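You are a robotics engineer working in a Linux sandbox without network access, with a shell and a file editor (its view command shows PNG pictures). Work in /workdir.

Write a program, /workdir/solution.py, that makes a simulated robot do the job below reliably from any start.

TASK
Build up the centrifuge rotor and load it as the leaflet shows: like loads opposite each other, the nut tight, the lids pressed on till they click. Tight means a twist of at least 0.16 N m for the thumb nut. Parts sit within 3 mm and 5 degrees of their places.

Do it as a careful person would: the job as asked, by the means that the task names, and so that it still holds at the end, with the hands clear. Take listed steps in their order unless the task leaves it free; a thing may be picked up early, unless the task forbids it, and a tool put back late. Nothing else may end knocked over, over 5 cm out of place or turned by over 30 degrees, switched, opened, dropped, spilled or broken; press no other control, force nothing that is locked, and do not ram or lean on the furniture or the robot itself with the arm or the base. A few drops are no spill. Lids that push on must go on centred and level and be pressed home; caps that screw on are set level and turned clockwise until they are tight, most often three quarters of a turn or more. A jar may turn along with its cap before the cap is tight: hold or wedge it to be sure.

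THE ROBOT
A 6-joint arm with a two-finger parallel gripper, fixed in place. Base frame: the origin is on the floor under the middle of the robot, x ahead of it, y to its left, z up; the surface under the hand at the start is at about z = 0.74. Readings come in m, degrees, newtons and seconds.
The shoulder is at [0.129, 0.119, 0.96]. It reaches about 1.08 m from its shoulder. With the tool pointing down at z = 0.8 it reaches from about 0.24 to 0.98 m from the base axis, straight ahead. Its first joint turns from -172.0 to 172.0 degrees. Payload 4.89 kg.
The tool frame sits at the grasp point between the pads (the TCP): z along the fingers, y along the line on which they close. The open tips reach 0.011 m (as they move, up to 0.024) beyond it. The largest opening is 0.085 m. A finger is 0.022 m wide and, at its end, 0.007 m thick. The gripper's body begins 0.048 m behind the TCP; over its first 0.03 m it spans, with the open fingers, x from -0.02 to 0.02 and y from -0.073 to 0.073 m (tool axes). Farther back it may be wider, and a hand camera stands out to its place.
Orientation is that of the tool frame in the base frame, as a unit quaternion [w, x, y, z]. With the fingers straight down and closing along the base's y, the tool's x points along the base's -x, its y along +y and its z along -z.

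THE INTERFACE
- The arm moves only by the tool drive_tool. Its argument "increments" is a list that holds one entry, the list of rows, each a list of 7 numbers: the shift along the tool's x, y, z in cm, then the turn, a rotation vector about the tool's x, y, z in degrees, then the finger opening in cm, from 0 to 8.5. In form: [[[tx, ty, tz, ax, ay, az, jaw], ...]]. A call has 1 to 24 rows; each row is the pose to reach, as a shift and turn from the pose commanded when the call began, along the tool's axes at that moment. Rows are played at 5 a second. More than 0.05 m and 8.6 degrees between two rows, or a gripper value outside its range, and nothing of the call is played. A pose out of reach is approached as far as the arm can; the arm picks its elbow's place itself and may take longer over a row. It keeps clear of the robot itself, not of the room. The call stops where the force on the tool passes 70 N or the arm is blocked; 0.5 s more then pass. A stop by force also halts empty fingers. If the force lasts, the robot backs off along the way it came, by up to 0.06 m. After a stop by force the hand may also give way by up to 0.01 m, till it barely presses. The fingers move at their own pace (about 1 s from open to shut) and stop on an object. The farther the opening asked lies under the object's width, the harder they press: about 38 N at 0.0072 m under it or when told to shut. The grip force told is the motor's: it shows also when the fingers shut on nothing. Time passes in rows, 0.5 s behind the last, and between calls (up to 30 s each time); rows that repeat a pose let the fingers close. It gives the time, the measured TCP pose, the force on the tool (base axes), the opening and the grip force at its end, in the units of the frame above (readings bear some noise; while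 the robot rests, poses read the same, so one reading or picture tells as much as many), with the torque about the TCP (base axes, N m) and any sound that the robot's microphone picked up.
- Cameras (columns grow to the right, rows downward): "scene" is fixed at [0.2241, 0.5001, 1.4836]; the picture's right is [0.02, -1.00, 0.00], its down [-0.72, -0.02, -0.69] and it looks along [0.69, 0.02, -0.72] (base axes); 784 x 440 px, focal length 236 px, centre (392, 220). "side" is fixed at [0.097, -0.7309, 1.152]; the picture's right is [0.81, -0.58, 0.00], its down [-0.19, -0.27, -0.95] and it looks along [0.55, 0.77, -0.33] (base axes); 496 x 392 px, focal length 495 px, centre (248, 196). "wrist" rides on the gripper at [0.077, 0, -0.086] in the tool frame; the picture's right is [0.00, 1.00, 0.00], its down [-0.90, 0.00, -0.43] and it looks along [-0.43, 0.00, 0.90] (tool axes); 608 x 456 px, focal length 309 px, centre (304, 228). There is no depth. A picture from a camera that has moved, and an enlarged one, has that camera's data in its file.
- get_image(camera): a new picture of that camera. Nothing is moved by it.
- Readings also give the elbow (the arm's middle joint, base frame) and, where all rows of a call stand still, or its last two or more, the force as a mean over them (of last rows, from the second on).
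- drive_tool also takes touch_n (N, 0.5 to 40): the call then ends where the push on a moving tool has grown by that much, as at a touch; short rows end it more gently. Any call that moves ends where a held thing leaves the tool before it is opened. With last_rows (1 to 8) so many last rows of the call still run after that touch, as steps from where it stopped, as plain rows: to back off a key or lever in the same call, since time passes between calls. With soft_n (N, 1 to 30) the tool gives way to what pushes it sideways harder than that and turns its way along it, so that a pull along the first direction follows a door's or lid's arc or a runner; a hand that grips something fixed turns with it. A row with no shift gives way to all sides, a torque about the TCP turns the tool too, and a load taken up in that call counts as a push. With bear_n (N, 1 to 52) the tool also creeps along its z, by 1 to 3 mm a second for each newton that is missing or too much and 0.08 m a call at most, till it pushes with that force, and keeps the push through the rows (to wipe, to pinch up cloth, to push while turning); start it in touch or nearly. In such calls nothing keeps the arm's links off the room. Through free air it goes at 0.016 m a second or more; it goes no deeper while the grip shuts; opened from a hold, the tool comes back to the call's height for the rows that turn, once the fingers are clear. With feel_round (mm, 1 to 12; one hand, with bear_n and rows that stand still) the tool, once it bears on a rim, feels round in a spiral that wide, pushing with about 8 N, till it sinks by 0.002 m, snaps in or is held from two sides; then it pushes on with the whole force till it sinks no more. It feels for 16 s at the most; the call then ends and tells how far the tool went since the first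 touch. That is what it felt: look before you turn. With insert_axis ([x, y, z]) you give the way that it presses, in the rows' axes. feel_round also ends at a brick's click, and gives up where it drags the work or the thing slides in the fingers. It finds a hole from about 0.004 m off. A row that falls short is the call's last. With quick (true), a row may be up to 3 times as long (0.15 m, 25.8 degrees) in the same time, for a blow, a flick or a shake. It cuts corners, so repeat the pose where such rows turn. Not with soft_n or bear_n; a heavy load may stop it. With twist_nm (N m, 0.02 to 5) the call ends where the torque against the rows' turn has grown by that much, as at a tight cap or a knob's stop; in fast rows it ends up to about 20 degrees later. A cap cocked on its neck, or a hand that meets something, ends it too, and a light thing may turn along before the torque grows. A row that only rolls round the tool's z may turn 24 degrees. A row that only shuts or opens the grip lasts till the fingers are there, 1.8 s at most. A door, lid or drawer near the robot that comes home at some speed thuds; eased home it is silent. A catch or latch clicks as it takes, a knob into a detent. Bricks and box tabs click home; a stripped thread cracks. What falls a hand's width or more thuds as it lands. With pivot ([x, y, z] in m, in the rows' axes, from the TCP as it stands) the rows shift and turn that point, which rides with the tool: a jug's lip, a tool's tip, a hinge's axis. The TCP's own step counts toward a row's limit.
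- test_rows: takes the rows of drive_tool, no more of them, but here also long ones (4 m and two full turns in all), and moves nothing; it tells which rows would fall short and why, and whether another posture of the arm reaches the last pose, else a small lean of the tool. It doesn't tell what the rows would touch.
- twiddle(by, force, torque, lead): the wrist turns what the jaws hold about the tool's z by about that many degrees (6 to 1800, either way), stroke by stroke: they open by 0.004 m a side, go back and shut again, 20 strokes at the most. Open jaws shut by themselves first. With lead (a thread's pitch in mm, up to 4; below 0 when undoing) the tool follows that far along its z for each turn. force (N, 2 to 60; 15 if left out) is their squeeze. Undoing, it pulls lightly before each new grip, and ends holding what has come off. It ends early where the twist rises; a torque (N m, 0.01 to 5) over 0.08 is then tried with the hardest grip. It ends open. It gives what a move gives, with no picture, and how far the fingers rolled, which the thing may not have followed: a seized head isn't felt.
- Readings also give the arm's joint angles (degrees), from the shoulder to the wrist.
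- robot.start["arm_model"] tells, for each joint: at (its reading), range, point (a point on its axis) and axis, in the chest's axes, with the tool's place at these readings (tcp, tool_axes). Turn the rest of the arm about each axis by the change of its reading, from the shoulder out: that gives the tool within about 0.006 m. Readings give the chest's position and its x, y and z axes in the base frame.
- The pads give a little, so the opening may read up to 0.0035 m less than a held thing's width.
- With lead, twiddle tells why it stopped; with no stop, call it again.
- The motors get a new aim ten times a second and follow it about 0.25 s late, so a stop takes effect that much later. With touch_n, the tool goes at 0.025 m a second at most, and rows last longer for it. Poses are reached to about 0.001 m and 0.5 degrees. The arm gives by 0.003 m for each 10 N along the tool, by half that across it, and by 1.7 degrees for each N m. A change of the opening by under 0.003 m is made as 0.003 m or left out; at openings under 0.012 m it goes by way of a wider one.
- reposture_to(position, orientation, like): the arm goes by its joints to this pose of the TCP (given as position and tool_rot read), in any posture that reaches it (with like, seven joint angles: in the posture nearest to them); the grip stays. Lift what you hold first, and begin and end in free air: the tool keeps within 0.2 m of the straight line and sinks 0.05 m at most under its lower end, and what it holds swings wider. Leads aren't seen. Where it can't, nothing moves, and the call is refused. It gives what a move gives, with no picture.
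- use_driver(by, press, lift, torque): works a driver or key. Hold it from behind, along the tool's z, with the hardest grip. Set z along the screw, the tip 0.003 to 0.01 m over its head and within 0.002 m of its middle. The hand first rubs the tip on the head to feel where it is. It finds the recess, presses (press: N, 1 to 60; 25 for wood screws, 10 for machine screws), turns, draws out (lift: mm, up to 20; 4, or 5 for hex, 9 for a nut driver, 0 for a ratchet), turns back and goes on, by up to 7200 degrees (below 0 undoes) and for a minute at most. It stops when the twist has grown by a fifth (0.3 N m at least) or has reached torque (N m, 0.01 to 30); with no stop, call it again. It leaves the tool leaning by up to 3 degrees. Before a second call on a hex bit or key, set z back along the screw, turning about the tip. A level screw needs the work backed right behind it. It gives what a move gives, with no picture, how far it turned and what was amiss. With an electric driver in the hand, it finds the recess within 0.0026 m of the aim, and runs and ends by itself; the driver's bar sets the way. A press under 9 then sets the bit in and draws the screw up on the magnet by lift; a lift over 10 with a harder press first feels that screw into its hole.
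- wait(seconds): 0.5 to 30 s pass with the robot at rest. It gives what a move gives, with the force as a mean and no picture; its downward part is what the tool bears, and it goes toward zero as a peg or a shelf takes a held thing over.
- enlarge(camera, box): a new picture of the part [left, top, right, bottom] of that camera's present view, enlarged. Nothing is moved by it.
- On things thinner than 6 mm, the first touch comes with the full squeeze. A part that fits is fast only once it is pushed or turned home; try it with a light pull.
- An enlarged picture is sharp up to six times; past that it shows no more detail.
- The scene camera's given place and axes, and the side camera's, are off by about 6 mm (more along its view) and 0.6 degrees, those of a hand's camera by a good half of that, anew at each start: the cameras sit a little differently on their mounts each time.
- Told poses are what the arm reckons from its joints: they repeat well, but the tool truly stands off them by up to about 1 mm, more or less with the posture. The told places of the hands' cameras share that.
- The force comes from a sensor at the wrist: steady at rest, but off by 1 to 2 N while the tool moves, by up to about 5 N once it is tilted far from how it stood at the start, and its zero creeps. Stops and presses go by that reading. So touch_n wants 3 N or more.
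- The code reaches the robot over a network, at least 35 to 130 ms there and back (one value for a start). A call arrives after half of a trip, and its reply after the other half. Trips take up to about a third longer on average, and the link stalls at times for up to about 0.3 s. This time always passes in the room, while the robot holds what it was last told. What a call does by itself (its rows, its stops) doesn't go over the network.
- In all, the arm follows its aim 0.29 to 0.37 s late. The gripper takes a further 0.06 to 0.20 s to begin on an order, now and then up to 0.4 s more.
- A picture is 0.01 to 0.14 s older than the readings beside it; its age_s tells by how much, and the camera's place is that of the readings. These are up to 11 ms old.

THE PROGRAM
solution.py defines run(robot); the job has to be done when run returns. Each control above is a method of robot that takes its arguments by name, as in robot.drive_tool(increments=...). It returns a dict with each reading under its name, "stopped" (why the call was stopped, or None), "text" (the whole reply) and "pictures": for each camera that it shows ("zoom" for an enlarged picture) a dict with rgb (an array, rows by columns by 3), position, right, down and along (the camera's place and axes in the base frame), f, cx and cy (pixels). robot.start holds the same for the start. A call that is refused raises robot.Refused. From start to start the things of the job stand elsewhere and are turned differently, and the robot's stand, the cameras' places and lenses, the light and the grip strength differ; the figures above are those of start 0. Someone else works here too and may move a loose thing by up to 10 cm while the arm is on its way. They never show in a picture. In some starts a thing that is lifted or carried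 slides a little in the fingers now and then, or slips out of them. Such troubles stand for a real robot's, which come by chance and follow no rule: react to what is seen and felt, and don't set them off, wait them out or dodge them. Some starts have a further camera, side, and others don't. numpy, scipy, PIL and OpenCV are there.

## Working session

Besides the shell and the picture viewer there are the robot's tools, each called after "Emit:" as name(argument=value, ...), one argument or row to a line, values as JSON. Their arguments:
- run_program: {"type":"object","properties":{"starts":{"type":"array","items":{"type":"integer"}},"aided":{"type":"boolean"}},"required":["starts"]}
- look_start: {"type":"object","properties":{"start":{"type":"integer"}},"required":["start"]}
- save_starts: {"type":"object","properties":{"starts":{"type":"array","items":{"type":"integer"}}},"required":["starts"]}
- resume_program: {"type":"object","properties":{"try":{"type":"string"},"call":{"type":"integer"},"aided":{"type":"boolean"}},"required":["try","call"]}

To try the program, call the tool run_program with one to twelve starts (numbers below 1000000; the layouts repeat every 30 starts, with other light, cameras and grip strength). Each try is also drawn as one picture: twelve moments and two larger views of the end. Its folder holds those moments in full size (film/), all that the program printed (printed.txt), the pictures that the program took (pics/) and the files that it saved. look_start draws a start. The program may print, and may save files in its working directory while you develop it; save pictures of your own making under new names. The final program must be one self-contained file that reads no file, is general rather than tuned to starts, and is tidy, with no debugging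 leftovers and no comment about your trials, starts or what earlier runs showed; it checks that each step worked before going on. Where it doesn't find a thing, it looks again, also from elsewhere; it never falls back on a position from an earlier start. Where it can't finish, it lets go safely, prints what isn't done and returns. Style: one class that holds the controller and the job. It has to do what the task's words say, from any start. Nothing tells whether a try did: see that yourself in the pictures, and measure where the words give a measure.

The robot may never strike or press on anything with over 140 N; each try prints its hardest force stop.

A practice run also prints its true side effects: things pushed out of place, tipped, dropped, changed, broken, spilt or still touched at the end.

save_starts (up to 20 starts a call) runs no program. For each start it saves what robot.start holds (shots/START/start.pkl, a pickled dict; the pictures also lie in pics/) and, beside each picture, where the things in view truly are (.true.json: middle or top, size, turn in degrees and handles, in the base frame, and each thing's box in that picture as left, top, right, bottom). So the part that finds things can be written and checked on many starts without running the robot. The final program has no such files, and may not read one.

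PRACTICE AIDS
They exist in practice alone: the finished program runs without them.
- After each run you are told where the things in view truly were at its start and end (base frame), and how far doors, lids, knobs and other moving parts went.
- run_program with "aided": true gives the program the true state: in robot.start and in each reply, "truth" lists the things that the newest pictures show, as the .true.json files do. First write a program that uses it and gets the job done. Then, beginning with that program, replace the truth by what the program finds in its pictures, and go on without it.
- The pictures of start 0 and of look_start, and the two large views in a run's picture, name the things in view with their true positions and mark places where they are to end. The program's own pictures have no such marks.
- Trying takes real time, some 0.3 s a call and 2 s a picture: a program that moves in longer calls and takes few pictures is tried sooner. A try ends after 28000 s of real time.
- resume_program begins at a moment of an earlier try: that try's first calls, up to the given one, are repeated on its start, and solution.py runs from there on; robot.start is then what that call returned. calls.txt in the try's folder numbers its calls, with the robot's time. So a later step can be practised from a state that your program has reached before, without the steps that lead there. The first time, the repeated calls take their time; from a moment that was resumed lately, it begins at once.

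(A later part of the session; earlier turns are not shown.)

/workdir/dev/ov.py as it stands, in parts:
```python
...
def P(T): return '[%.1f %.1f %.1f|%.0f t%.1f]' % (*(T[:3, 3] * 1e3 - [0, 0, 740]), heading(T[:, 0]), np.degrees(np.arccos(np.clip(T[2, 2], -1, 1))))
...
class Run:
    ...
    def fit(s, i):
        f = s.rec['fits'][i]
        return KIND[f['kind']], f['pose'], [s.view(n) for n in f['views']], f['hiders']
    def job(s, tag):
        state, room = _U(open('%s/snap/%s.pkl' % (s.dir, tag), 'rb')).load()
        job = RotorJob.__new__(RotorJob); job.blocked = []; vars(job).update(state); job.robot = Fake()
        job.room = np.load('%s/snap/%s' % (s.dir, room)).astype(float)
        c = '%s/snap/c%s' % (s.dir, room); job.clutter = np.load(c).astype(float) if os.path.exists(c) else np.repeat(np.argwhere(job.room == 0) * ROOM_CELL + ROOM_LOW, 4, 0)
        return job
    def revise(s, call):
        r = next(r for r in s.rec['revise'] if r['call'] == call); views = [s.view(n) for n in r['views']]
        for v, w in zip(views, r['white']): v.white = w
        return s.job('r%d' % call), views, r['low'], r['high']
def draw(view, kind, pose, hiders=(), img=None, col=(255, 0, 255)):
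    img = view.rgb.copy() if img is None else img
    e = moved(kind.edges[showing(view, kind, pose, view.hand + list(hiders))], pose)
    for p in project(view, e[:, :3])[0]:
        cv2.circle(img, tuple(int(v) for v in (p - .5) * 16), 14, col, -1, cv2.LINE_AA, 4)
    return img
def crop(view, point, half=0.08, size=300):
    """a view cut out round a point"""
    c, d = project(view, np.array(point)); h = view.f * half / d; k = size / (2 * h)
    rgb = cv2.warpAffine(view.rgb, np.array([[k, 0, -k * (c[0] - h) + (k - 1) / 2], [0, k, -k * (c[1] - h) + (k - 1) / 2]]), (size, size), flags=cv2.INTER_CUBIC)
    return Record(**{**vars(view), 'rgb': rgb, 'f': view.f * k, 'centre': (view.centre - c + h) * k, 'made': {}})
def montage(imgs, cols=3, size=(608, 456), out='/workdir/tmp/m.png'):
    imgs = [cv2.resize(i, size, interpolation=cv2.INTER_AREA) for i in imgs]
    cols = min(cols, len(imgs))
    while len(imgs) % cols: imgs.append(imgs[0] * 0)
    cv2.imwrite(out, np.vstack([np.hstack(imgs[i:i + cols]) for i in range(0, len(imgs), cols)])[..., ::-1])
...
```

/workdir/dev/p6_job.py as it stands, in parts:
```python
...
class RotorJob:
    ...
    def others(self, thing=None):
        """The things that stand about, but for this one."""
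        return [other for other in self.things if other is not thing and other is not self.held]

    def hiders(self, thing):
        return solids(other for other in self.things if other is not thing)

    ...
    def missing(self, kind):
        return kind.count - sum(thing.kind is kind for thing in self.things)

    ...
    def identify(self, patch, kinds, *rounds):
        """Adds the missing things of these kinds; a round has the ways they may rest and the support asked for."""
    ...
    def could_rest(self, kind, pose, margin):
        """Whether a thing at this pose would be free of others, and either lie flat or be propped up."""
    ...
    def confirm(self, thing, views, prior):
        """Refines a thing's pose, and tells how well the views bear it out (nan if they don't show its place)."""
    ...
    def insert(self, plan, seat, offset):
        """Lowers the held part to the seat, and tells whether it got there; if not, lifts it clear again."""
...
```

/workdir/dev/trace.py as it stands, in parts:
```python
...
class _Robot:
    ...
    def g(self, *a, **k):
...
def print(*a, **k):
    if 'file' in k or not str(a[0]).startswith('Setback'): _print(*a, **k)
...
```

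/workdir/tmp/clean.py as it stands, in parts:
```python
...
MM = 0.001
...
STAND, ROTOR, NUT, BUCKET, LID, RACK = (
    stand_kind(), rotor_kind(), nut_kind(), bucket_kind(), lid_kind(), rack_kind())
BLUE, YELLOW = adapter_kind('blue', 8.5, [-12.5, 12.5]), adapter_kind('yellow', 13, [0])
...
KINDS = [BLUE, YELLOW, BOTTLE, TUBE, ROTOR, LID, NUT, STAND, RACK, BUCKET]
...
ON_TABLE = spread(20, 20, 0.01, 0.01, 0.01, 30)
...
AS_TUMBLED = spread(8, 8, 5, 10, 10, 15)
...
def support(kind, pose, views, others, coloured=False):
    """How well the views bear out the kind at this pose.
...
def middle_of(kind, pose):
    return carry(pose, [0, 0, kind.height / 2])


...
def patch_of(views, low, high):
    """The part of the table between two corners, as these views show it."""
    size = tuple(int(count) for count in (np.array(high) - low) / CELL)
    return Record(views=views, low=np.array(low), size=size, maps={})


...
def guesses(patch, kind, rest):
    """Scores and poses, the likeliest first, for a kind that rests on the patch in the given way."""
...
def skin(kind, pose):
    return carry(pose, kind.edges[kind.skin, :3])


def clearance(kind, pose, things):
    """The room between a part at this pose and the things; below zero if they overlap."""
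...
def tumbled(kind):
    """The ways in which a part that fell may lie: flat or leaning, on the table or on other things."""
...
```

```bash
cd /workdir; sed -n 400,770p dev/p6_job.py
```

```text
            change = found @ turn('z', -90 * round(heading((inverse(stand.pose) @ found)[:, 0]) / 90))
            change = change @ inverse(stand.pose)
            for thing in built:
                thing.pose = change @ thing.pose
        self.things += built

    def confirm(self, thing, views, prior):
        """Refines a thing's pose, and tells how well the views bear it out (nan if they don't show its place)."""
        kind, pose, hiders = thing.kind, thing.pose, self.hiders(thing)
        views = [view for view in views if len(showing(view, kind, pose, view.hand + hiders))
                 > max(18, 0.1 * kind.edges[:, 12].sum())]
        if not views:
            return np.nan
        starts = [(0, pose)] + [(0.03, end_for_end(kind, pose))] * (prior is AS_LYING and kind.period == 180)
        aside = 0.003 if prior is AS_FITTED else 0.008
        starts += [(0.08, shift(*aside * turn('z', a)[:3, 0]) @ pose) for a in range(0, 360, 60)]
        score, pose = best_fit(kind, starts, views, hiders, prior)
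        if score > self.bar():
            thing.pose = pose
        return score

    def bar(self):
        """The support from which on a fit is believed; less is asked each time that it has led nowhere."""
        return max(0.28, 0.4 - 0.03 * len(self.refuted))

    def measure_grip(self):
        """Finds how the held part sits in the fingers, where it may have slid."""
        part = self.held
        view = self.close_up(part)
        frame = view.tool @ shift(z=tip_reach(self.width) - 0.008)
        falls = [unit(-tool[2, :3] * [1, 0, 1]) for tool in (view.tool, part.origin.tool)]
        prior = AS_HELD + sum(np.outer(*[np.r_[2 * MM * fall, 0, 0, 0]] * 2) for fall in falls)
        moves = [(0, np.eye(4))]
        moves += [(0.02, shift(*slide * MM * fall)) for slide in (4, 8, 12) for fall in falls]
        moves += [(0.1, shift(x * MM, 0, z * MM) @ turn('y', swing)) for x, z, swing
                  in itertools.product(range(-12, 13, 4), (-4, 0, 4, 8), (0, -5, 5, -10, 10))]
        taken = inverse(frame) @ view.tool @ inverse(part.hold.tool)
        starts = [(handicap, frame @ move @ taken) for handicap, move in moves]
        score, pose = best_fit(part.kind, starts, [view], self.hiders(part), prior, frame)
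        if score > 0.3:
            part.pose, part.grip = pose, inverse(view.tool) @ pose

    # ------------------------------------------------------------ planning

    def strain(self, tool, outline, part=None):
        """What speaks against a tool pose: lean, joints near their ends, little room. Infinite if it can't be."""
        room = self.headroom(tool, outline)
        if room is None or room < 0.006:
            return np.inf
        angles, points, others = joints_for(self.arm, tool), carry(tool, outline), self.others(part)
        loose = gap(points, hulls(thing for thing in others if thing.kind.grips and not thing.seated), 0.012)
        firm = gap(points, hulls(thing for thing in others if not thing.kind.grips or thing.seated), 0.005)
        firm, slack = min(firm, points[:, 2].min() - TABLE - MM), self.slack(angles)
        if slack < 8 or not 20 < angles[4] < 143 or loose < 0.002 or firm < 0.3 * MM:
            return np.inf
        return (lean_of(tool) / 15 + 3 * abs(tool[2, 1]) + max(0, 25 - slack) / 8 + (angles[5] / 200) ** 2
                + max(0, 0.035 - room) / 0.006 + (0.012 - loose) / 0.003 + (1 - firm / 0.005) ** 2
                + 5 * sum(rows_between(tool, other, 0.02) < 2.5 for other in self.blocked))

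    def stance(self, part, poses, hold, openings, lean):
        """The best of the poses for the part to be taken up or left in, with this hold."""
        best = Record(cost=np.inf)
        closed = hand_points(hold.width)
        loaded = np.vstack([closed, skin(part.kind, inverse(hold.tool))])
        for pose, (rank, opening) in itertools.product(poses, enumerate(openings)):
            tool = pose @ hold.tool
            if lean_of(tool) > lean or lean_of(tool) / 15 + 3 * abs(tool[2, 1]) + rank >= best.cost:
                continue
            opened, away = hand_points(opening), tool @ shift(z=-0.055)
            cost = 0
            for stop, outline in [(tool, np.vstack([closed, opened])), (self.raised(tool, loaded), loaded),
                                  (self.raised(away, opened), opened), (away, opened),
                                  (tool @ shift(z=-0.025), opened), (shift(z=0.04) @ tool, closed)]:
                cost = max(cost, rank + self.strain(stop, outline, part))
                if cost >= best.cost:
                    break
            else:
                best = Record(cost=cost, pose=pose, tool=tool, opening=opening * MM, high=self.raised(tool, loaded))
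        return best

    def plan(self, parts, goals, lean, openings):
        """The best hold in which one of the parts can be taken up and left in one of the goal poses."""
        def workable(plan):
            return self.playable([plan.take.high, plan.take.tool, plan.take.high, plan.leave.high, plan.leave.tool])

        kind, options = parts[0].kind, []
        spins = [turn('z', a) for a in range(0, 360, kind.period or 30)]
        for part, hold in itertools.product(parts, holds_for(kind.name)):
            poses = [part.pose @ spin for spin in spins]
            leans = [min(lean_of(pose @ hold.tool) for pose in side) for side in (poses, goals[:48])]
            cost = hold.cost + 1.5 * sum(hold is other for other in self.spurned)
            if leans[0] < 65 and leans[1] < lean:
                options.append((cost + sum(leans) / 15, cost, part, hold, poses))
        plans, ends = [], {}
        for bound, cost, part, hold, poses in sorted(options, key=lambda option: option[0]):
            while plans and plans[0].cost < bound + 0.6:
                best = plans.pop(0)
                if workable(best):
                    return best
            if id(hold) not in ends:
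                ends[id(hold)] = self.stance(part, goals, hold, [hold.width + extra for extra in openings], lean)
            if ends[id(hold)].cost < np.inf:
                take = self.stance(part, poses, hold, hold.openings, 65)
                if take.cost < np.inf:
                    plans.append(Record(cost=cost + take.cost + ends[id(hold)].cost,
                                        part=part, hold=hold, take=take, leave=ends[id(hold)]))
                    plans.sort(key=lambda entry: entry.cost)
        return next(filter(workable, plans), None)

    def free_spots(self, part):
        """A few places on the table with room all round, the handiest first."""
        spots, blocks = [], hulls(self.others(part))
        for x, y in itertools.product(np.arange(0.1, 1.0, 0.03), np.arange(-0.8, 0.8, 0.03)):
            radius = np.hypot(x - self.arm.foot[0], y)
            if 0.35 < radius < 0.75 and cv2.pointPolygonTest(self.ground, (x, y), True) > 0.02:
                column = np.array([[x, y, TABLE + z] for z in (0.01, 0.06, 0.15)])
                room = min(gap(column, blocks, 0.2), self.free_room(column) - 0.04) - part.kind.radius
                if room > 0.025:
                    spots.append((np.hypot(*column[0, :2] - part.pose[:2, 3]) + abs(radius - 0.55)
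                                  + 5 * max(0, 0.08 - room), x, y))
        chosen = []
        for _, x, y in sorted(spots):
            if len(chosen) < 3 and all(np.hypot(x - u, y - v) > 0.1 for u, v in chosen):
                chosen.append((x, y))
        return chosen

    def plan_relay(self, parts):
        """A plan to set one of the parts down where it is easier to take: upright, or else top to the robot."""
        parts = sorted(parts, key=lambda part: np.linalg.norm(part.pose[:2, 3] - self.tool[:2, 3]))
        for upright, part in itertools.product((True, False), parts):
            if upright and part.kind is TUBE:
                continue
            turns = itertools.product(*(range(0, 360, 30), [0]) if upright else ((-90, -60, -120), (0, 180)))
            goals = [shift(x, y, TABLE) @ turn('z', heading([x, y]) + yaw) @ part.kind.rests[not upright]
                     @ turn('z', spin) for (x, y), (yaw, spin) in itertools.product(self.free_spots(part), turns)]
            plan = goals and self.plan([part], goals, 62, (14, 8))
            if plan:
                return plan
        return None

    # ------------------------------------------------------------ handling

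    def take(self, plan):
        """Looks at the part from close by, grips it and lifts it."""
        part, hold = plan.part, plan.hold
        part.pose, self.jaw = plan.take.pose, plan.take.opening
        self.travel(self.raised(plan.take.tool @ shift(z=-0.055), hand_points(round(self.jaw / MM))))
        view = self.picture()
        for thing in self.others():
            if not thing.seated and np.linalg.norm(thing.pose[:3, 3] - part.pose[:3, 3]) < 0.14:
                if self.confirm(thing, [view], ON_TABLE) < 0.22 and not self.doubts(thing.kind, thing.pose):
                    self.refuted.append(thing)
                    self.lose(thing, 'is not where it was')
        away = self.reach_for(plan) @ shift(z=-0.055)
        self.drive(line(self.aim, away, 0.025) + [away])
        if self.confirm(part, [self.close_up(part)], AS_LYING) < self.bar():
            self.refuted.append(part)
            self.lose(part, 'is not where it was')
        goal = self.reach_for(plan)
        self.close_in(goal @ shift(z=-0.045), 5)
        met = self.close_in(goal, 5) and rows_between(self.tool, goal, 1) > 0.003
        if not met:
            self.set_jaw((hold.width - 10) * MM)
        if met or abs(self.width - hold.width * MM) > 3 * MM:
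            self.spurned.append(hold)
            self.back_off(plan.take.opening)
            self.lose(part, 'did not come between the fingers')
        part.hold, part.grip, part.width, self.held = hold, inverse(hold.tool), self.width, part
        part.origin = Record(pose=part.pose, tool=goal, opening=plan.take.opening)
        self.drive(line(self.aim, shift(z=0.04) @ self.aim, 0.015))

    def reach_for(self, plan):
        """The tool pose that takes the part as it is now known to lie, if the plan still holds."""
        tool = plan.part.pose @ plan.hold.tool
        change = rows_between(tool, plan.take.tool, 0.01)
        if change > 2 or change > 0.3 and self.strain(tool, hand_points(round(self.jaw / MM)), plan.part) == np.inf:
            raise RuntimeError('the %s lies otherwise than thought' % plan.part.kind.name)
        return tool

    def let_go(self, opening):
        self.held = None
        self.back_off(opening)

    def set_down(self, stance):
        """Leaves the held part in a pose on the table or on what it was taken from."""
        part, goal = self.held, stance.pose
        self.travel(self.raised(goal @ inverse(part.grip), self.outline()))
        self.measure_grip()
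        tool = goal @ inverse(part.grip)
        self.drive(line(self.aim, shift(z=0.05) @ tool, 0.03))
        self.close_in(shift(z=0.006) @ tool, 5)
        self.close_in(shift(z=-0.005) @ tool, 4, 0.0015)
        self.let_go(stance.opening)
        part.pose = shift(*part.pose[:2, 3] - goal[:2, 3]) @ goal
        if self.confirm(part, [self.close_up(part)], AS_LYING) < self.bar():
            self.lose(part, 'did not stay where it was left')

    def insert(self, plan, seat, offset):
        """Lowers the held part to the seat, and tells whether it got there; if not, lifts it clear again."""
        part, base = self.held, self.base_of(seat)

        def goal(height):
            return shift(*offset + height * UP) @ self.place_of(seat) @ plan.spin @ inverse(part.grip)

        high = self.raised(goal(seat.entry + 0.02), self.outline())
        aside = shift(*-0.04 * unit(high[:3, 0] * [1, 1, 0])) @ high
        self.travel(aside if self.strain(aside, self.outline()) < plan.leave.cost + 3 else high)
        if self.confirm(base, [self.close_up(base)], AS_FITTED) < self.bar() and not self.doubts(base.kind, base.pose):
            self.refuted.append(base)
            self.mishap = base.pose[:3, 3]
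            raise RuntimeError('the %s is not where it was' % base.kind.name)
        self.measure_grip()
        self.drive(line(self.aim, self.raised(goal(seat.entry + 0.02), self.outline())))
        self.close_in(goal(seat.entry + 0.008), 6, 0.005)
        self.drive([self.aim])
        self.measure_grip()
        self.sounds = ''
        self.close_in(goal(seat.entry + 0.003), 6)
        self.close_in(goal(0.004), 8)
        self.close_in(goal(-0.004), 6, 0.0015)
        left = self.tool[2, 3] - goal(0)[2, 3]
        if left < 0.003 if part.kind is not LID else left < 0.004 and self.press_home():
            return True
        self.drive(line(self.aim, shift(z=seat.entry + 0.014 - left) @ self.aim, 0.015))
        return False

    def press_home(self):
        """Presses on the held lid until it clicks."""
        for force in (26, 36):
            if 'snap' not in self.sounds and 'click' not in self.sounds:
                self.close_in(shift(z=-0.02) @ self.tool, force, 0.0015)
        return 'snap' in self.sounds or 'click' in self.sounds

    def load(self, plan, seat):
        """Takes a part to its seat, and sees that it stays there."""
        part, plan.spin = plan.part, inverse(self.place_of(seat)) @ plan.leave.pose
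        self.take(plan)
        offsets = [np.zeros(3)] * 2 + [1.2 * MM * turn('z', a)[:3, 0] for a in (0, 120, 240)]
        if not any(self.insert(plan, seat, offset) for offset in offsets):
            self.spurned.append(plan.hold)
            raise RuntimeError('the %s does not go in' % part.kind.name)
        self.let_go(plan.leave.opening)
        part.pose = self.place_of(seat) @ plan.spin
        if self.confirm(part, [self.close_up(part)], AS_FITTED) < 0.28 or not self.occupy(seat, part):
            self.lose(part, 'is not in its seat')

    def fetch(self, seat):
        """Fills the seat, or else moves a part so that the seat can be filled next."""
        parts = self.loose(seat.kind)
        goals = [self.place_of(seat) @ turn('z', a) for a in range(0, 360, seat.kind.period or 30)]
        strays = [part for part in parts if part.stray]
        hemming = [thing for thing in self.things if thing.kind.grips and not thing.seated and thing.kind is not
                   seat.kind and any(clearance(part.kind, part.pose, [thing]) < 0.045 for part in parts)]
        for group in filter(None, (strays, parts, hemming)):
            plan = group is not hemming and self.plan(group, goals, seat.lean, (8, 4))
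            if plan:
                return self.load(plan, seat)
            plan = self.plan_relay(group)
            if plan:
                self.take(plan)
                return self.set_down(plan.leave)
        self.setbacks += 1
        self.drag(parts[self.setbacks % len(parts)])

    def drag(self, part):
        """Presses the shut fingertips lightly on a part that can't be gripped, and draws it into the open."""
        points, others, options = skin(part.kind, part.pose), self.others(part), []
        middle, outline = middle_of(part.kind, part.pose), hand_points(4)
        top = points[np.argsort(np.linalg.norm(points - middle, axis=1))[:len(points) // 2], 2].max()
        now = clearance(part.kind, part.pose, others)
        for way in (0.04 * turn('z', a)[:3, 0] for a in range(0, 360, 30)):
            rooms = [min(clearance(part.kind, shift(*t * way) @ part.pose, others), self.free_room(points + t * way))
                     for t in (0.3, 0.65, 1)]
            inside = min(cv2.pointPolygonTest(self.ground, (middle + way)[:2].tolist(), True), 0.03)
            for yaw, lean in itertools.product(range(-180, 180, 45), (0, 25)):
                tool = hand_at(*middle[:2], top, heading(way) + yaw, lean) @ shift(z=-tip_reach(0.004))
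                if min(rooms) > min(now, 0) - 2 * MM:
                    cost = max(self.strain(pose, outline, part)
                               for pose in (tool, shift(*way) @ tool, self.raised(tool, outline)))
                    options.append((cost - 300 * min(rooms[-1], 0.03) - 200 * inside, tool, way))
        cost, tool, way = min(options, key=lambda option: option[0], default=(np.inf, None, None))
        if cost < np.inf:
            self.jaw = 0.004
            self.travel(self.raised(tool, outline))
            self.close_in(shift(z=0.01) @ tool, 5)
            self.close_in(shift(z=-0.012) @ tool, 4, 0.0015)
            self.drive(line(self.aim, shift(*way) @ self.aim, 0.004), touch_n=10)
            part.pose = shift(*way) @ part.pose
        else:
            self.refuted.append(part)
            self.setbacks += 2
        self.lose(part, 'could not be gripped where it lay')

    def tighten(self, seat):
        """Runs the nut down its stud until it is tight on the rotor."""
        nut, hub = seat.part, seat.on.part.pose[:3, 3] + ROTOR.height * UP
        tool = hand_at(*hub[:2], nut.pose[2, 3] + 0.005 + tip_reach(0.03), heading(hub - self.arm.foot))
        self.jaw = 0.042
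        self.travel(self.raised(tool, self.outline()))
        self.drive(line(self.aim, shift(z=0.02) @ tool))
        self.close_in(tool, 5)
        for _ in range(4):
            reply = self.note(self.robot.twiddle(by=1800, force=15, torque=0.3, lead=1.5))
            self.aim, self.jaw = self.tool, self.width
            tight = 'rose to the torque' in str(reply['stopped'])
            if tight or self.tool[2, 3] - tip_reach(0.03) < hub[2] + 0.002:
                break
        self.back_off(0.042)
        starts = [(0, shift(*hub + height * MM * UP)) for height in (0, 3, 6, 9)]
        prior = spread(0.5, 0.5, 3, 0.5, 0.5, 1)
        score, nut.pose = best_fit(NUT, starts, [self.close_up(nut)], self.hiders(nut), prior)
        if score < 0.3 and not tight:
            seat.part = None
            self.lose(nut, 'is not on its stud')
        if not tight or nut.pose[2, 3] > hub[2] + 0.003:
            raise RuntimeError('the nut is not tight')
        seat.done = True

    # ------------------------------------------------------------ the whole job

    def advance(self, seat):
        """Takes the next step toward filling the seat."""
        if self.held:
            self.set_down(self.held.origin)
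        elif self.ground is None:
            self.survey()
            if any(map(self.missing, KINDS)):
                self.survey()
        elif self.mishap is not None:
            self.search(self.mishap)
        elif seat.part:
            self.tighten(seat)
        elif self.loose(seat.kind) and self.base_of(seat):
            self.fetch(seat)
        else:
            self.setbacks += 4
            self.survey()

    def withdraw(self):
        """Leaves what is still held on whatever lies below, and takes the hand out of the way."""
        with contextlib.suppress(RuntimeError, self.robot.Refused):
            if self.held:
                self.set_down(self.held.origin)
        with contextlib.suppress(RuntimeError, self.robot.Refused):
            if self.held:
                self.close_in(shift(z=TABLE - self.tool[2, 3]) @ self.tool, 5)
                self.let_go(self.width + 0.012)
        with contextlib.suppress(RuntimeError, self.robot.Refused):
            self.drive(self.rise(0.06))

    def work(self):
        for seat in self.seats:
            self.spurned, self.blocked, self.refuted, self.setbacks = [], [], [], 0
            for _ in range(50):
                if seat.done or self.setbacks > 14:
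                    break
                try:
                    self.advance(seat)
                except (RuntimeError, self.robot.Refused) as trouble:
                    print('Setback: %s.' % trouble)
                    self.setbacks += 1
            if not seat.done:
                break
        self.withdraw()
        undone = collections.Counter(seat.kind.name for seat in self.seats if not seat.done)
        print('Not fitted: %s.' % ', '.join('%d x %s' % (count, name) for name, count in undone.items())
              if undone else 'The rotor is built up and loaded.')


def run(robot):
    RotorJob(robot).work()
```

```bash
cd /workdir; cat dev/ov.py dev/trace.py tmp/chaos.py tmp/reg.py dev/ed.py; nproc
```

```text
"""ov.py RUN fit# | vN ... : overlay montage of recorded fits -> tmp/m.png"""
import os, sys, pickle, glob, time, cv2, numpy as np
sys.path.insert(0, '/workdir/tmp')
import clean
from clean import *
KIND = {k.name: k for k in KINDS}
class _U(pickle.Unpickler):
    def persistent_load(s, n): return KIND[n]
def P(T): return '[%.1f %.1f %.1f|%.0f t%.1f]' % (*(T[:3, 3] * 1e3 - [0, 0, 740]), heading(T[:, 0]), np.degrees(np.arccos(np.clip(T[2, 2], -1, 1))))
class Fake:
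    Refused = KeyError
    def test_rows(s, **k): return {}
class Run:
    def __init__(s, name):
        s.dir = glob.glob('/workdir/runs/%s' % name)[0]
        s.rec = pickle.load(open(s.dir + '/rec.pkl', 'rb'))
        s.files = [f for f in sorted(glob.glob(s.dir + '/pics/*.png'), key=lambda f: int(f.split('/')[-1].split('_')[0])) if not f.split('/')[-1].startswith('000_')]
        s.meta = {v['n']: v for v in s.rec['views']}
        s.files = s.files[len(s.files) - len(s.meta):]
        s.mount = s.rec['views'][-1]['mount']
    def view(s, n):
        m = s.meta[n]; rgb = cv2.imread(s.files[n])[..., ::-1].copy()
        return Record(n=n, rgb=rgb, f=m['f'], centre=m['centre'], tool=m['tool'], pose=m['tool'] @ s.mount, width=m['width'],
                      hand=placed(hand_blocks(m['width'])[:-3], m['tool']), made={}, white=m['white'])
    def fit(s, i):
        f = s.rec['fits'][i]
        return KIND[f['kind']], f['pose'], [s.view(n) for n in f['views']], f['hiders']
    def job(s, tag):
        state, room = _U(open('%s/snap/%s.pkl' % (s.dir, tag), 'rb')).load()
        job = RotorJob.__new__(RotorJob); job.blocked = []; vars(job).update(state); job.robot = Fake()
        job.room = np.load('%s/snap/%s' % (s.dir, room)).astype(float)
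        c = '%s/snap/c%s' % (s.dir, room); job.clutter = np.load(c).astype(float) if os.path.exists(c) else np.repeat(np.argwhere(job.room == 0) * ROOM_CELL + ROOM_LOW, 4, 0)
        return job
    def revise(s, call):
        r = next(r for r in s.rec['revise'] if r['call'] == call); views = [s.view(n) for n in r['views']]
        for v, w in zip(views, r['white']): v.white = w
        return s.job('r%d' % call), views, r['low'], r['high']
def draw(view, kind, pose, hiders=(), img=None, col=(255, 0, 255)):
    img = view.rgb.copy() if img is None else img
    e = moved(kind.edges[showing(view, kind, pose, view.hand + list(hiders))], pose)
    for p in project(view, e[:, :3])[0]:
        cv2.circle(img, tuple(int(v) for v in (p - .5) * 16), 14, col, -1, cv2.LINE_AA, 4)
    return img
def crop(view, point, half=0.08, size=300):
    """a view cut out round a point"""
    c, d = project(view, np.array(point)); h = view.f * half / d; k = size / (2 * h)
    rgb = cv2.warpAffine(view.rgb, np.array([[k, 0, -k * (c[0] - h) + (k - 1) / 2], [0, k, -k * (c[1] - h) + (k - 1) / 2]]), (size, size), flags=cv2.INTER_CUBIC)
    return Record(**{**vars(view), 'rgb': rgb, 'f': view.f * k, 'centre': (view.centre - c + h) * k, 'made': {}})
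def montage(imgs, cols=3, size=(608, 456), out='/workdir/tmp/m.png'):
    imgs = [cv2.resize(i, size, interpolation=cv2.INTER_AREA) for i in imgs]
    cols = min(cols, len(imgs))
    while len(imgs) % cols: imgs.append(imgs[0] * 0)
    cv2.imwrite(out, np.vstack([np.hstack(imgs[i:i + cols]) for i in range(0, len(imgs), cols)])[..., ::-1])
def label(img, t):
    cv2.putText(img, t, (5, 22), 0, .6, (0, 0, 0), 4); cv2.putText(img, t, (5, 22), 0, .6, (255, 255, 0), 1); return img
if __name__ == '__main__':
    r = Run(sys.argv[1]); imgs = []
    for a in sys.argv[2:]:
        if a[0] == 'v':
            imgs.append(label(r.view(int(a[1:])).rgb, a)); continue
        kind, pose, views, hiders = r.fit(int(a))
        for v in views[:4]: imgs.append(label(draw(v, kind, pose, hiders), '#%s v%d' % (a, v.n)))
    montage(imgs, 2 if len(imgs) == 4 else 3, (480, 360))


# ================================================================ DEV HARNESS
import pickle, time, traceback, os, json, random
_T0 = time.time(); _LOG = open('log.txt', 'w', buffering=1); _REC = dict(replies=[], fits=[], views=[], revise=[]); _DEPTH = [0]; _NPIC = [0]; _NCALL = [0]
_CFG = json.load(open('/workdir/tmp/cfg.json')) if os.path.exists('/workdir/tmp/cfg.json') else {}
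def _say(*a): print('%4d %4d' % (time.time() - _T0, _NCALL[0]), ' ' * _DEPTH[0], *a, file=_LOG)
def _p(T): return '[%.1f %.1f %.1f|%.0f t%.1f]' % (*(T[:3, 3] * 1e3 - [0, 0, 740]), heading(T[:, 0]), np.degrees(np.arccos(np.clip(T[2, 2], -1, 1))))
def _d(A, B):
    six = as_six(inverse(A) @ B); return '(%.1f %.1f %.1f|%.1f %.1f %.1f)' % (*six[:3] * 1e3, *np.degrees(six[3:]))
class _Robot:
    def __init__(s, r): s.r = r; s.start = r.start; s.Refused = r.Refused; s.clock = 0
    def __getattr__(s, name):
        def call(**kw):
            _NCALL[0] += 1
            try: r = getattr(s.r, name)(**kw)
            except s.Refused as e:
                _say('REFUSED', name, str(e)[:200]); _REC['replies'].append((name, kw, 'refused')); raise
            if name in ('get_image', 'enlarge'): _NPIC[0] += 1
            s.clock = r.get('clock', s.clock)
            _REC['replies'].append((name, kw, {k: ({c: {a: b for a, b in p.items() if a != 'rgb'} for c, p in v.items()} if k == 'pictures' else v) for k, v in r.items()}))
            extra = {k: v for k, v in r.items() if k in ('heard', 'would fall short', 'fingers rolled') or k.startswith('out of')}
            if name in ('drive_tool', 'twiddle') and (r['stopped'] or extra):
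                _say('.', name[:5], *[v for k, v in kw.items() if k != 'increments'], 'z %.1f' % (r['position'][2] * 1e3 - 740), r['force'], r['wrist_torque'], r['grip_width'], (r['stopped'] or '').replace('the force on the tool', 'F')[:60 if 'force on' not in (r['stopped'] or '') else 20], str(extra or '')[:150])
            elif extra: _say('.', name, str(extra)[:150])
            return r
        return call
def _trace(name, before=None, after=None):
    f = getattr(RotorJob, name)
    def g(self, *a, **k):
        pre = before(self, *a, **k) if before else None
        if isinstance(pre, str): _say(name, pre)
        _DEPTH[0] += 1
        try: r = f(self, *a, **k)
        except RuntimeError as e:
            if not getattr(e, 'said', 0): _say('!!', name, e, 'clock', self.robot.clock); e.said = 1
            raise
        finally: _DEPTH[0] -= 1
        if after:
            t = after(self, r, pre, *a, **k)
            if t: _say(name, '->', t)
        return r
    setattr(RotorJob, name, g)
_best_fit = best_fit; _LAST = []
def best_fit(kind, starts, views, others, prior, frame=None):
    r = _best_fit(kind, starts, views, others, prior, frame)
    _REC['fits'].append(dict(call=_NCALL[0], kind=kind.name, pose=r[1], score=r[0], start=starts[0][1], prior=prior, frame=frame, views=[v.n for v in views], hiders=others))
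    _LAST[:] = [(r, starts[0][1], frame)]; return r
def _pic(self, r, pre, *a):
    r.n = _NPIC[0] - 1; _REC['views'].append(dict(n=r.n, tool=r.tool, f=r.f, centre=r.centre, width=self.width, white=r.white, mount=self.mount, call=_NCALL[0], held=self.held and self.held.kind.name))
def _confirm(self, r, pre, thing, views, prior):
    if not _LAST: return prior is not ON_TABLE and '%s UNSEEN' % thing.kind.name
    if prior is not ON_TABLE or r < .45: return '%s q%.2f %s %s #%d' % (thing.kind.name, r, _p(_LAST[0][0][1]), _d(_LAST[0][1], _LAST[0][0][1]), len(_REC['fits']) - 1)
def _grip(self, r, pre):
    (q, B), A, F = _LAST[0]
    return 'q%.2f %s foot %s #%d' % (q, _d(np.eye(4), inverse(F) @ B @ inverse(A) @ F), (F[:3, :3].T @ (B[:3, 3] - A[:3, 3]) * 1e3).round(1), len(_REC['fits']) - 1)
def _things(self, *a, **k): return ' '.join('%s%s' % (t.kind.name[:3], _p(t.pose)) for t in self.things if not t.seated) + ' missing ' + str([k.name for k in KINDS if self.missing(k)])
class _P(pickle.Pickler):
    def persistent_id(s, o):
        for k in KINDS:
            if o is k: return k.name
class _U(pickle.Unpickler):
    def persistent_load(s, n): return next(k for k in KINDS if k.name == n)
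def _state(self): return {k: (v if k != 'first' else dict(v, rgb=np.broadcast_to(np.uint8(0), v['rgb'].shape)[..., :0])) for k, v in vars(self).items() if k not in ('robot', 'room', 'clutter')}
def _snap(self, tag):
    os.makedirs('snap', exist_ok=True); key = float(self.room.sum()), self.clutter is None or len(self.clutter)
    if _REC.get('roomkey') != key: _REC['roomkey'] = key; _REC['room'] = 'room%d.npy' % _NCALL[0]; np.save('snap/' + _REC['room'], self.room.astype(np.float16)); np.save('snap/c' + _REC['room'], np.zeros((0, 3)) if self.clutter is None else self.clutter.astype(np.float32))
    _P(open('snap/%s%d.pkl' % (tag, _NCALL[0]), 'wb')).dump((_state(self), _REC['room']))
def _advance(self, seat):
    _snap(self, 'a')
    if time.time() - _T0 > _CFG.get('limit', 3000): raise KeyError('time limit')
    if _CFG.get('until') and seat.kind.name == _CFG['until']: raise KeyError('until')
    return '======== %s %d clock %s' % (seat.kind.name, [s is seat for s in self.seats].index(True), self.robot.clock)
def _revise(self, views, low, high, *rounds):
    _snap(self, 'r'); _REC['revise'].append(dict(call=_NCALL[0], views=[v.n for v in views], low=low, high=high, ways=[(w.__name__, l) for w, l in rounds], white=[v.white for v in views]))
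_trace('picture', None, _pic)
_trace('confirm', lambda s, t, v, p: _LAST.clear(), _confirm)
_trace('measure_grip', None, _grip)
_trace('revise', _revise, lambda s, *a: s.ground is None and _things(s) or 'missing %s' % [k.name for k in KINDS if s.missing(k)])
_FOUND = []
_trace('candidates', None, lambda s, r, *a: _FOUND.extend(r))
_trace('add', None, lambda s, r, pre, k, p: s.ground is not None and k.name + _p(p) + ''.join(' q%.2f r%.2f' % (f.share, f.rating) for f in _FOUND if f.pose is p))
_trace('survey', lambda s: '')
_trace('search', lambda s, p: str(p.round(3)))
_trace('calibrate', None, lambda s, *a: '%s %s' % ((s.mount[:3, 3] * 1e3).round(2), _d(s.told_mount, s.mount)))
_trace('advance', _advance)
_trace('occupy', None, lambda s, r, pre, seat, part: r and 'seat err ' + _d(s.place_of(seat) @ turn('z', 0 if not part.kind.period else part.kind.period * round(heading((inverse(s.place_of(seat)) @ part.pose)[:, 0]) / part.kind.period)), part.pose))
_trace('plan', None, lambda s, r, *a: 'none' if not r else 'cost %.1f (hold %.1f w%d take %.1f o%d lean %d leave %.1f o%d lean %d) %s' % (r.cost, r.hold.cost, r.hold.width, r.take.cost, r.take.opening * 1e3, lean_of(r.take.tool), r.leave.cost, r.leave.opening * 1e3, lean_of(r.leave.tool), _p(r.part.pose)))
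_trace('take', None, lambda s, *a: 'width %.1f clock %s' % (s.width * 1e3, s.robot.clock))
_trace('insert', None, lambda s, r, pre, plan, seat, off: '%s left %.1f' % (r, 1e3 * (s.held.pose[2, 3] - s.place_of(seat)[2, 3])))
_trace('tighten', None, lambda s, r, pre, seat: 'q%.2f %s' % (_LAST[0][0][0], _p(seat.part.pose)))
for _n in ('set_down', 'travel', 'look_at', 'load', 'fetch', 'drag'): _trace(_n)
_print = print
def print(*a, **k):
    if 'file' in k or not str(a[0]).startswith('Setback'): _print(*a, **k)
def run(robot):
    wrapped = _Robot(robot)
    try:
        if _CFG.get('resume'):
            folder, call = _CFG['resume']; _NCALL[0] = call
            state, room = _U(open('/workdir/runs/%s/snap/a%d.pkl' % (folder, call), 'rb')).load()
            job = RotorJob.__new__(RotorJob); job.blocked = []; vars(job).update(state); job.robot = wrapped
            job.room = np.load('/workdir/runs/%s/snap/%s' % (folder, room)).astype(float)
            _c = '/workdir/runs/%s/snap/c%s' % (folder, room); job.clutter = np.load(_c).astype(float) if os.path.exists(_c) else np.repeat(np.argwhere(job.room == 0) * ROOM_CELL + ROOM_LOW, 4, 0)
        else: job = RotorJob(wrapped)
        if _CFG.get('hook'): exec(open(_CFG['hook']).read(), globals()); hook(job)
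        job.work()
    except Exception: _say(traceback.format_exc()); print(traceback.format_exc()[-100:])
    finally:
        import resource; _say('END clock %s cpu %.0f rss %d MB' % (wrapped.clock, time.process_time(), resource.getrusage(0).ru_maxrss / 1024))
        _REC['start'] = robot.start; pickle.dump(_REC, open('rec.pkl', 'wb'))
def hook(job):
    rnd = random.Random(int(abs(job.tool[0, 3]) * 1e6) + _CFG.get('seed', 0) + int(job.first['f'] * 100))
    travel = RotorJob.travel
    def chaos(self, goal):
        if self.held and self.held.kind.name in _CFG['kinds'] and self.setbacks == 0 and rnd.random() < _CFG['p']:
            way = self.rise(); route = self.route(way[-1], goal)
            k = int(rnd.uniform(*_CFG['span']) * len(route))
            poses = way + way[-1:] + route[:k + 1] + [route[min(k + j, len(route) - 1)] for j in (1, 2)]
            while len(poses) > 21: self.drive(poses[:10]); poses = poses[10:]
            rows = self.rows(poses)
            for row in rows[0][-3:]: row[6] = min(8.5, self.width * 100 + 1.5)
            self.note(self.robot.drive_tool(increments=rows)); self.aim = self.tool; self.jaw = min(WIDEST, self.width)
            part, self.held = self.held, None
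            _say('!! CHAOS', part.kind.name, _p(part.pose))
            self.lose(part, 'was dropped')
        return travel(self, goal)
    RotorJob.travel = chaos
import sys; sys.path.insert(0,'dev')
from ov import *
def T(x,y,yaw,kind,k): 
    r=kind.rests[k]; return shift(x*MM,y*MM,TABLE+r[2,3])@turn('z',yaw)@np.block([[r[:3,:3],np.zeros((3,1))],[np.zeros((1,3)),1]])
CASES=[('015_start27',183,BUCKET,T(794.7,88,134,BUCKET,0)),('015_start27',207,BUCKET,T(853,-86,11,BUCKET,0)),('015_start27',253,BUCKET,T(936.6,154.4,-106,BUCKET,1)),
 ('015_start4',191,BUCKET,T(539.3,363.6,168,BUCKET,0)),('015_start4',310,BUCKET,T(539.3,363.6,168,BUCKET,0)),('015_start5',215,BUCKET,T(520,573.6,148,BUCKET,1)),('015_start5',281,BUCKET,T(520,573.6,148,BUCKET,1)),
 ('015_start1',412,BOTTLE,T(745,61.1,15,BOTTLE,1)),('015_start11',519,LID,T(360.1,-168.7,-4,LID,1)),('015_start4',739,LID,T(551.3,-277.3,164,LID,1))]
for name,call,kind,true in CASES:
    r=Run(name); job,views,low,high=r.revise(call); t0=time.process_time()
    before=list(job.things); F=[]; c=job.candidates; job.candidates=lambda *a:(lambda x:(F.extend(x),x)[1])(c(*a))
    miss=[k.name for k in KINDS for _ in range(job.missing(k))]
    rounds=((lying_flat,.42),(tumbled,.3)) if len(views)<9 else ((lying_flat,.28),)
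    job.revise(views,low,high,*rounds)
    print(name,call,len(views),'missing',miss,'true',P(true),'%.0fs'%(time.process_time()-t0))
    print('   gone',[t.kind.name+P(t.pose) for t in before if not any(t is u for u in job.things)])
    print('   new ',[t.kind.name+P(t.pose)+''.join(' q%.2f r%.2f'%(f.share,f.rating) for f in F if f.pose is t.pose) for t in job.things if not any(t is u for u in before)],flush=True)
def edit(p,*pairs):
    p='/workdir/dev/'+p; s=open(p).read()
    for a,b in pairs:
        assert s.count(a)==1,(s.count(a),a); s=s.replace(a,b)
    open(p,'w').write(s)
def between(p,a,b,new):
    p='/workdir/dev/'+p; s=open(p).read(); i=s.index(a); j=s.index(b,i+1) if b else len(s)
    open(p,'w').write(s[:i]+new+s[j:])
2
```

```bash
cd /workdir; echo '{"limit":4500}' > tmp/cfg.json; cat > tmp/tc.py <<'E'
import sys; sys.path.insert(0,'dev')
from ov import *
CASES=[('019_start22',93,ROTOR,(.765,.364,.79)),('019_start24',93,ROTOR,(.685,.417,.792)),('019_start25',351,BLUE,(.636,.288,.834)),('019_start28',146,BUCKET,(.441,.327,.781))]
if __name__=='__main__':
    imgs=[]
    for name,call,kind,mid in CASES:
        r=Run(name); job,views,low,high=r.revise(call)
        print(name,low,high,[k.name for k in KINDS for _ in range(job.missing(k))],[x['call'] for x in r.rec['revise']])
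        for v in views: imgs.append(crop(v,mid,0.12,340).rgb)
    montage(imgs,4,(340,340))
E
python tmp/tc.py
```

```text
019_start22 [0.47028757 0.02821119] [0.95028757 0.50821119] ['rotor'] [69, 93, 159, 216, 281, 338, 403]
019_start24 [0.38899563 0.06772721] [0.86899563 0.54772721] ['rotor'] [69, 93, 159, 216, 281, 338, 403]
019_start25 [0.44414709 0.03760993] [0.92414709 0.51760993] ['blue adapter'] [69, 115, 192, 217, 351, 416, 473, 538, 595, 660]
019_start28 [0.1875584  0.07480575] [0.6675584  0.55480575] ['bucket'] [69, 146, 212, 339, 404, 461, 526]
```

View /workdir/tmp/m.png

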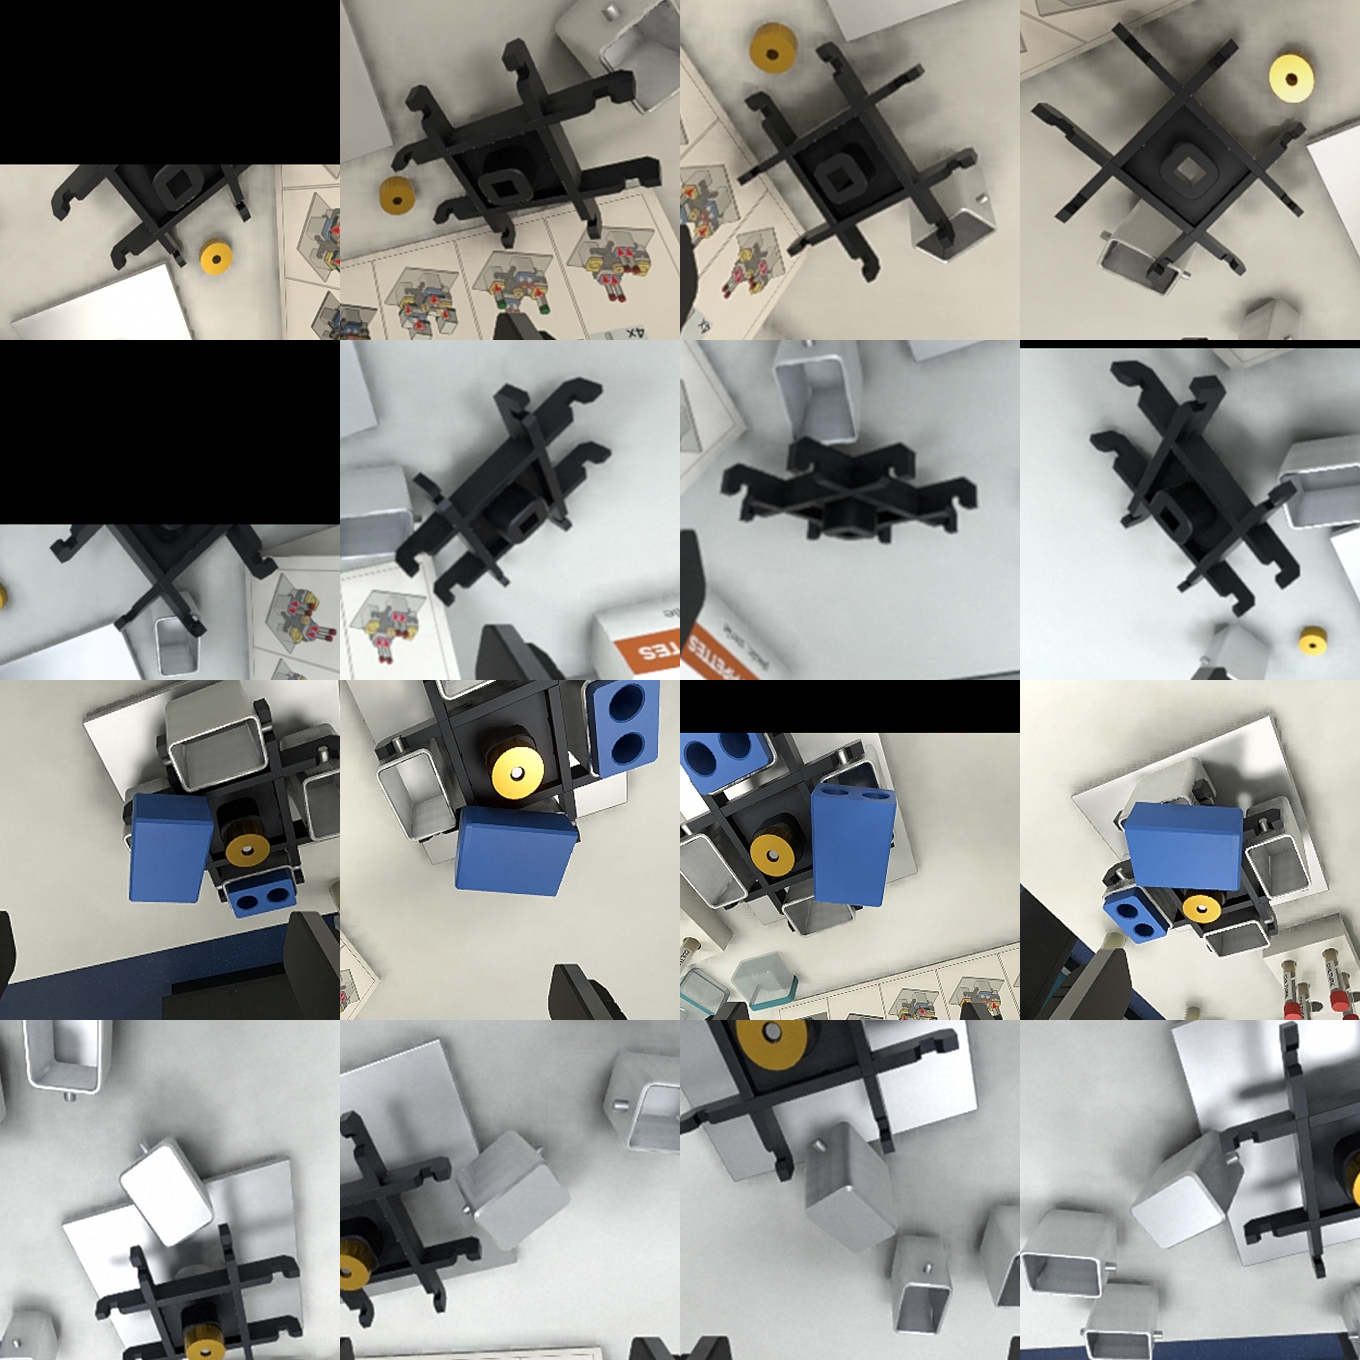

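```bash
cd /workdir; cat > tmp/tc2.py <<'E'
import sys; sys.path.insert(0,'dev'); sys.path.insert(0,'tmp')
from ov import *
from tc import CASES
out={}
for name,call,kind,mid in CASES:
    r=Run(name); job,views,low,high=r.revise(call); t0=time.process_time()
    patch=patch_of(views,low,high)
    for thing in job.others():
        if not thing.seated and job.confirm(thing, views, ON_TABLE) < 0.3:
            print('gone',thing.kind.name,P(thing.pose)); job.things = job.others(thing)
    job.identify(patch,KINDS,(lying_flat,.42))
    print(name,'missing',[k.name for k in KINDS for _ in range(job.missing(k))])
    G=sorted(itertools.chain(*[list(guesses(patch,kind,rest)) for rest in tumbled(kind)]),key=lambda g:-g[0])
    print(len(G),'guesses %.0fs'%(time.process_time()-t0), [round(float(g[0]),2) for g in G[:200:20]])
    hid=job.hiders(None); F=[]
    near=[(i,s,p) for i,(s,p) in enumerate(G) if np.linalg.norm(middle_of(kind,p)-mid)<0.02]
    for i,s,p in near[:40]:
        f=support(kind,fit(kind,p,views,hid,AS_TUMBLED,reaches=(8,6,5,4,3,2,1.5)),views,hid,True); F.append((f,i,s,p))
    F.sort(key=lambda f:-f[0].rating)
    for f,i,s,p in F[:6]:
        print('  rank',i,'s%.2f'%s,P(p),job.could_rest(kind,p,8*MM),'->',P(f.pose),'q%.2f r%.2f'%(f.share,f.rating),job.could_rest(kind,f.pose,3*MM),'clear %.1f low %.1f'%(clearance(kind,f.pose,job.things)*1e3,skin(kind,f.pose)[:,2].min()*1e3-740),(middle_of(kind,f.pose)-mid).round(3))
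    out[name]=F[0][0].pose if F else None
pickle.dump(out,open('tmp/tc_true.pkl','wb'))
imgs=[]
for name,call,kind,mid in CASES:
    r=Run(name); job,views,low,high=r.revise(call)
    for v in views:
        c=crop(v,mid,0.1,340); imgs.append(draw(c,kind,out[name]) if out[name] is not None else c.rgb)
montage(imgs,4,(340,340))
E
python tmp/tc2.py
```

```text
gone bucket [734.6 417.5 -0.0|14 t0.0]
019_start22 missing ['rotor', 'bucket']
18 guesses 70s [0.21]
  rank 1 s0.18 [762.4 370.9 37.6|16 t30.0] False -> [763.7 371.6 33.8|15 t27.0] q0.65 r1.45 False clear 10.5 low -0.4 [ 0.001 -0.    -0.   ]
  rank 5 s0.14 [769.5 367.6 41.3|7 t30.0] False -> [767.9 369.1 40.2|10 t29.3] q0.25 r0.17 False clear 12.3 low -0.2 [ 0.002 -0.004  0.006]
  rank 2 s0.17 [769.0 357.4 59.6|-166 t150.0] False -> [767.5 359.1 57.9|-165 t151.8] q0.25 r0.13 False clear 10.7 low -0.2 [ 0.     0.003 -0.008]
  rank 0 s0.21 [766.4 364.7 30.5|15 t15.0] False -> [764.9 366.4 32.2|15 t16.9] q0.23 r0.10 False clear 9.9 low 10.2 [ 0.001 -0.003 -0.001]
  rank 7 s0.13 [763.3 373.7 19.5|16 t15.0] False -> [763.1 372.5 21.9|15 t16.5] q0.23 r0.10 False clear 10.4 low 0.5 [-0.001  0.004 -0.011]
  rank 9 s0.12 [765.4 365.9 41.3|102 t30.0] False -> [763.9 366.5 43.9|104 t30.6] q0.20 r-0.00 False clear 12.9 low 1.8 [ 0.005 -0.004  0.009]
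019_start24 missing ['rotor']
4 guesses 57s [0.13]
  rank 1 s0.12 [679.2 407.1 41.3|-158 t30.0] True -> [681.7 409.1 35.9|-159 t27.4] q0.55 r0.97 True clear -1.1 low 0.1 [-0. -0. -0.]
  rank 2 s0.11 [683.9 416.5 62.9|-64 t150.0] True -> [684.6 418.4 57.8|-63 t153.7] q0.25 r0.13 True clear 0.0 low 0.8 [-0.003 -0.006 -0.01 ]
  rank 3 s0.10 [682.1 412.0 41.3|-161 t30.0] True -> [681.6 409.8 37.3|-160 t29.2] q0.25 r0.13 True clear 2.4 low -1.6 [-0.001  0.001  0.001]
  rank 0 s0.13 [680.0 409.7 35.0|23 t0.0] False -> [679.3 409.0 37.3|23 t1.6] q0.10 r-0.30 False clear -19.1 low 35.1 [-0.006 -0.008  0.003]
019_start25 missing ['blue adapter']
622 guesses 57s [0.47, 0.2, 0.17, 0.16, 0.15, 0.14, 0.14, 0.13, 0.13, 0.13]
  rank 5 s0.26 [599.1 302.7 84.5|69 t90.0] False -> [602.5 305.6 93.8|65 t90.0] q0.58 r0.34 True clear -0.6 low 76.3 [-0.     0.002 -0.   ]
  rank 32 s0.18 [606.7 306.4 104.6|63 t90.0] False -> [603.1 305.4 94.3|65 t90.3] q0.55 r0.31 True clear -0.4 low 76.4 [0.    0.002 0.   ]
  rank 13 s0.21 [606.3 311.4 93.6|-26 t90.0] False -> [606.6 311.8 87.2|-132 t90.8] q0.33 r0.10 False clear -15.4 low 60.0 [ 0.004  0.008 -0.007]
  rank 29 s0.18 [600.3 296.4 93.6|-26 t90.0] False -> [599.2 297.4 84.6|66 t90.0] q0.31 r0.08 False clear -18.2 low 58.6 [-0.004 -0.006 -0.009]
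  rank 145 s0.13 [656.1 277.5 111.7|68 t150.0] False -> [656.2 278.7 113.0|64 t155.5] q0.23 r0.02 False clear -19.0 low 37.4 [ 0.009  0.001 -0.014]
  rank 152 s0.13 [657.8 281.3 111.7|-120 t150.0] False -> [657.0 280.2 112.4|-115 t154.4] q0.22 r0.01 False clear -19.4 low 37.0 [ 0.005 -0.005 -0.014]
019_start28 missing ['bucket']
12054 guesses 47s [0.53, 0.37, 0.34, 0.33, 0.32, 0.31, 0.3, 0.3, 0.29, 0.29]
  rank 340 s0.27 [439.6 335.5 72.3|-59 t165.0] True -> [438.6 335.6 71.9|-57 t164.1] q0.62 r0.29 True clear 0.3 low -0.3 [-0.    -0.    -0.001]
  rank 1547 s0.20 [438.0 337.0 73.0|-54 t150.0] True -> [438.6 335.6 72.0|-57 t163.6] q0.60 r0.28 True clear 0.5 low -0.4 [-0.    -0.    -0.001]
  rank 1568 s0.20 [447.1 304.6 15.3|-54 t30.0] True -> [442.8 317.7 7.9|-57 t15.8] q0.46 r0.21 True clear -0.7 low -0.2 [-0.    -0.    -0.001]
  rank 4560 s0.15 [438.3 318.2 8.1|-68 t15.0] True -> [442.5 318.3 7.5|-58 t14.8] q0.42 r0.19 True clear -0.5 low -0.2 [-0.    -0.    -0.001]
  rank 3624 s0.16 [426.5 324.7 4.8|126 t15.0] True -> [441.0 320.4 6.5|123 t12.6] q0.38 r0.15 True clear -1.9 low -0.1 [-0.001  0.001 -0.002]
  rank 1148 s0.21 [439.6 332.8 0.0|116 t0.0] True -> [441.3 320.1 6.5|122 t12.9] q0.38 r0.15 True clear -1.7 low -0.3 [-0.001  0.    -0.002]
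```

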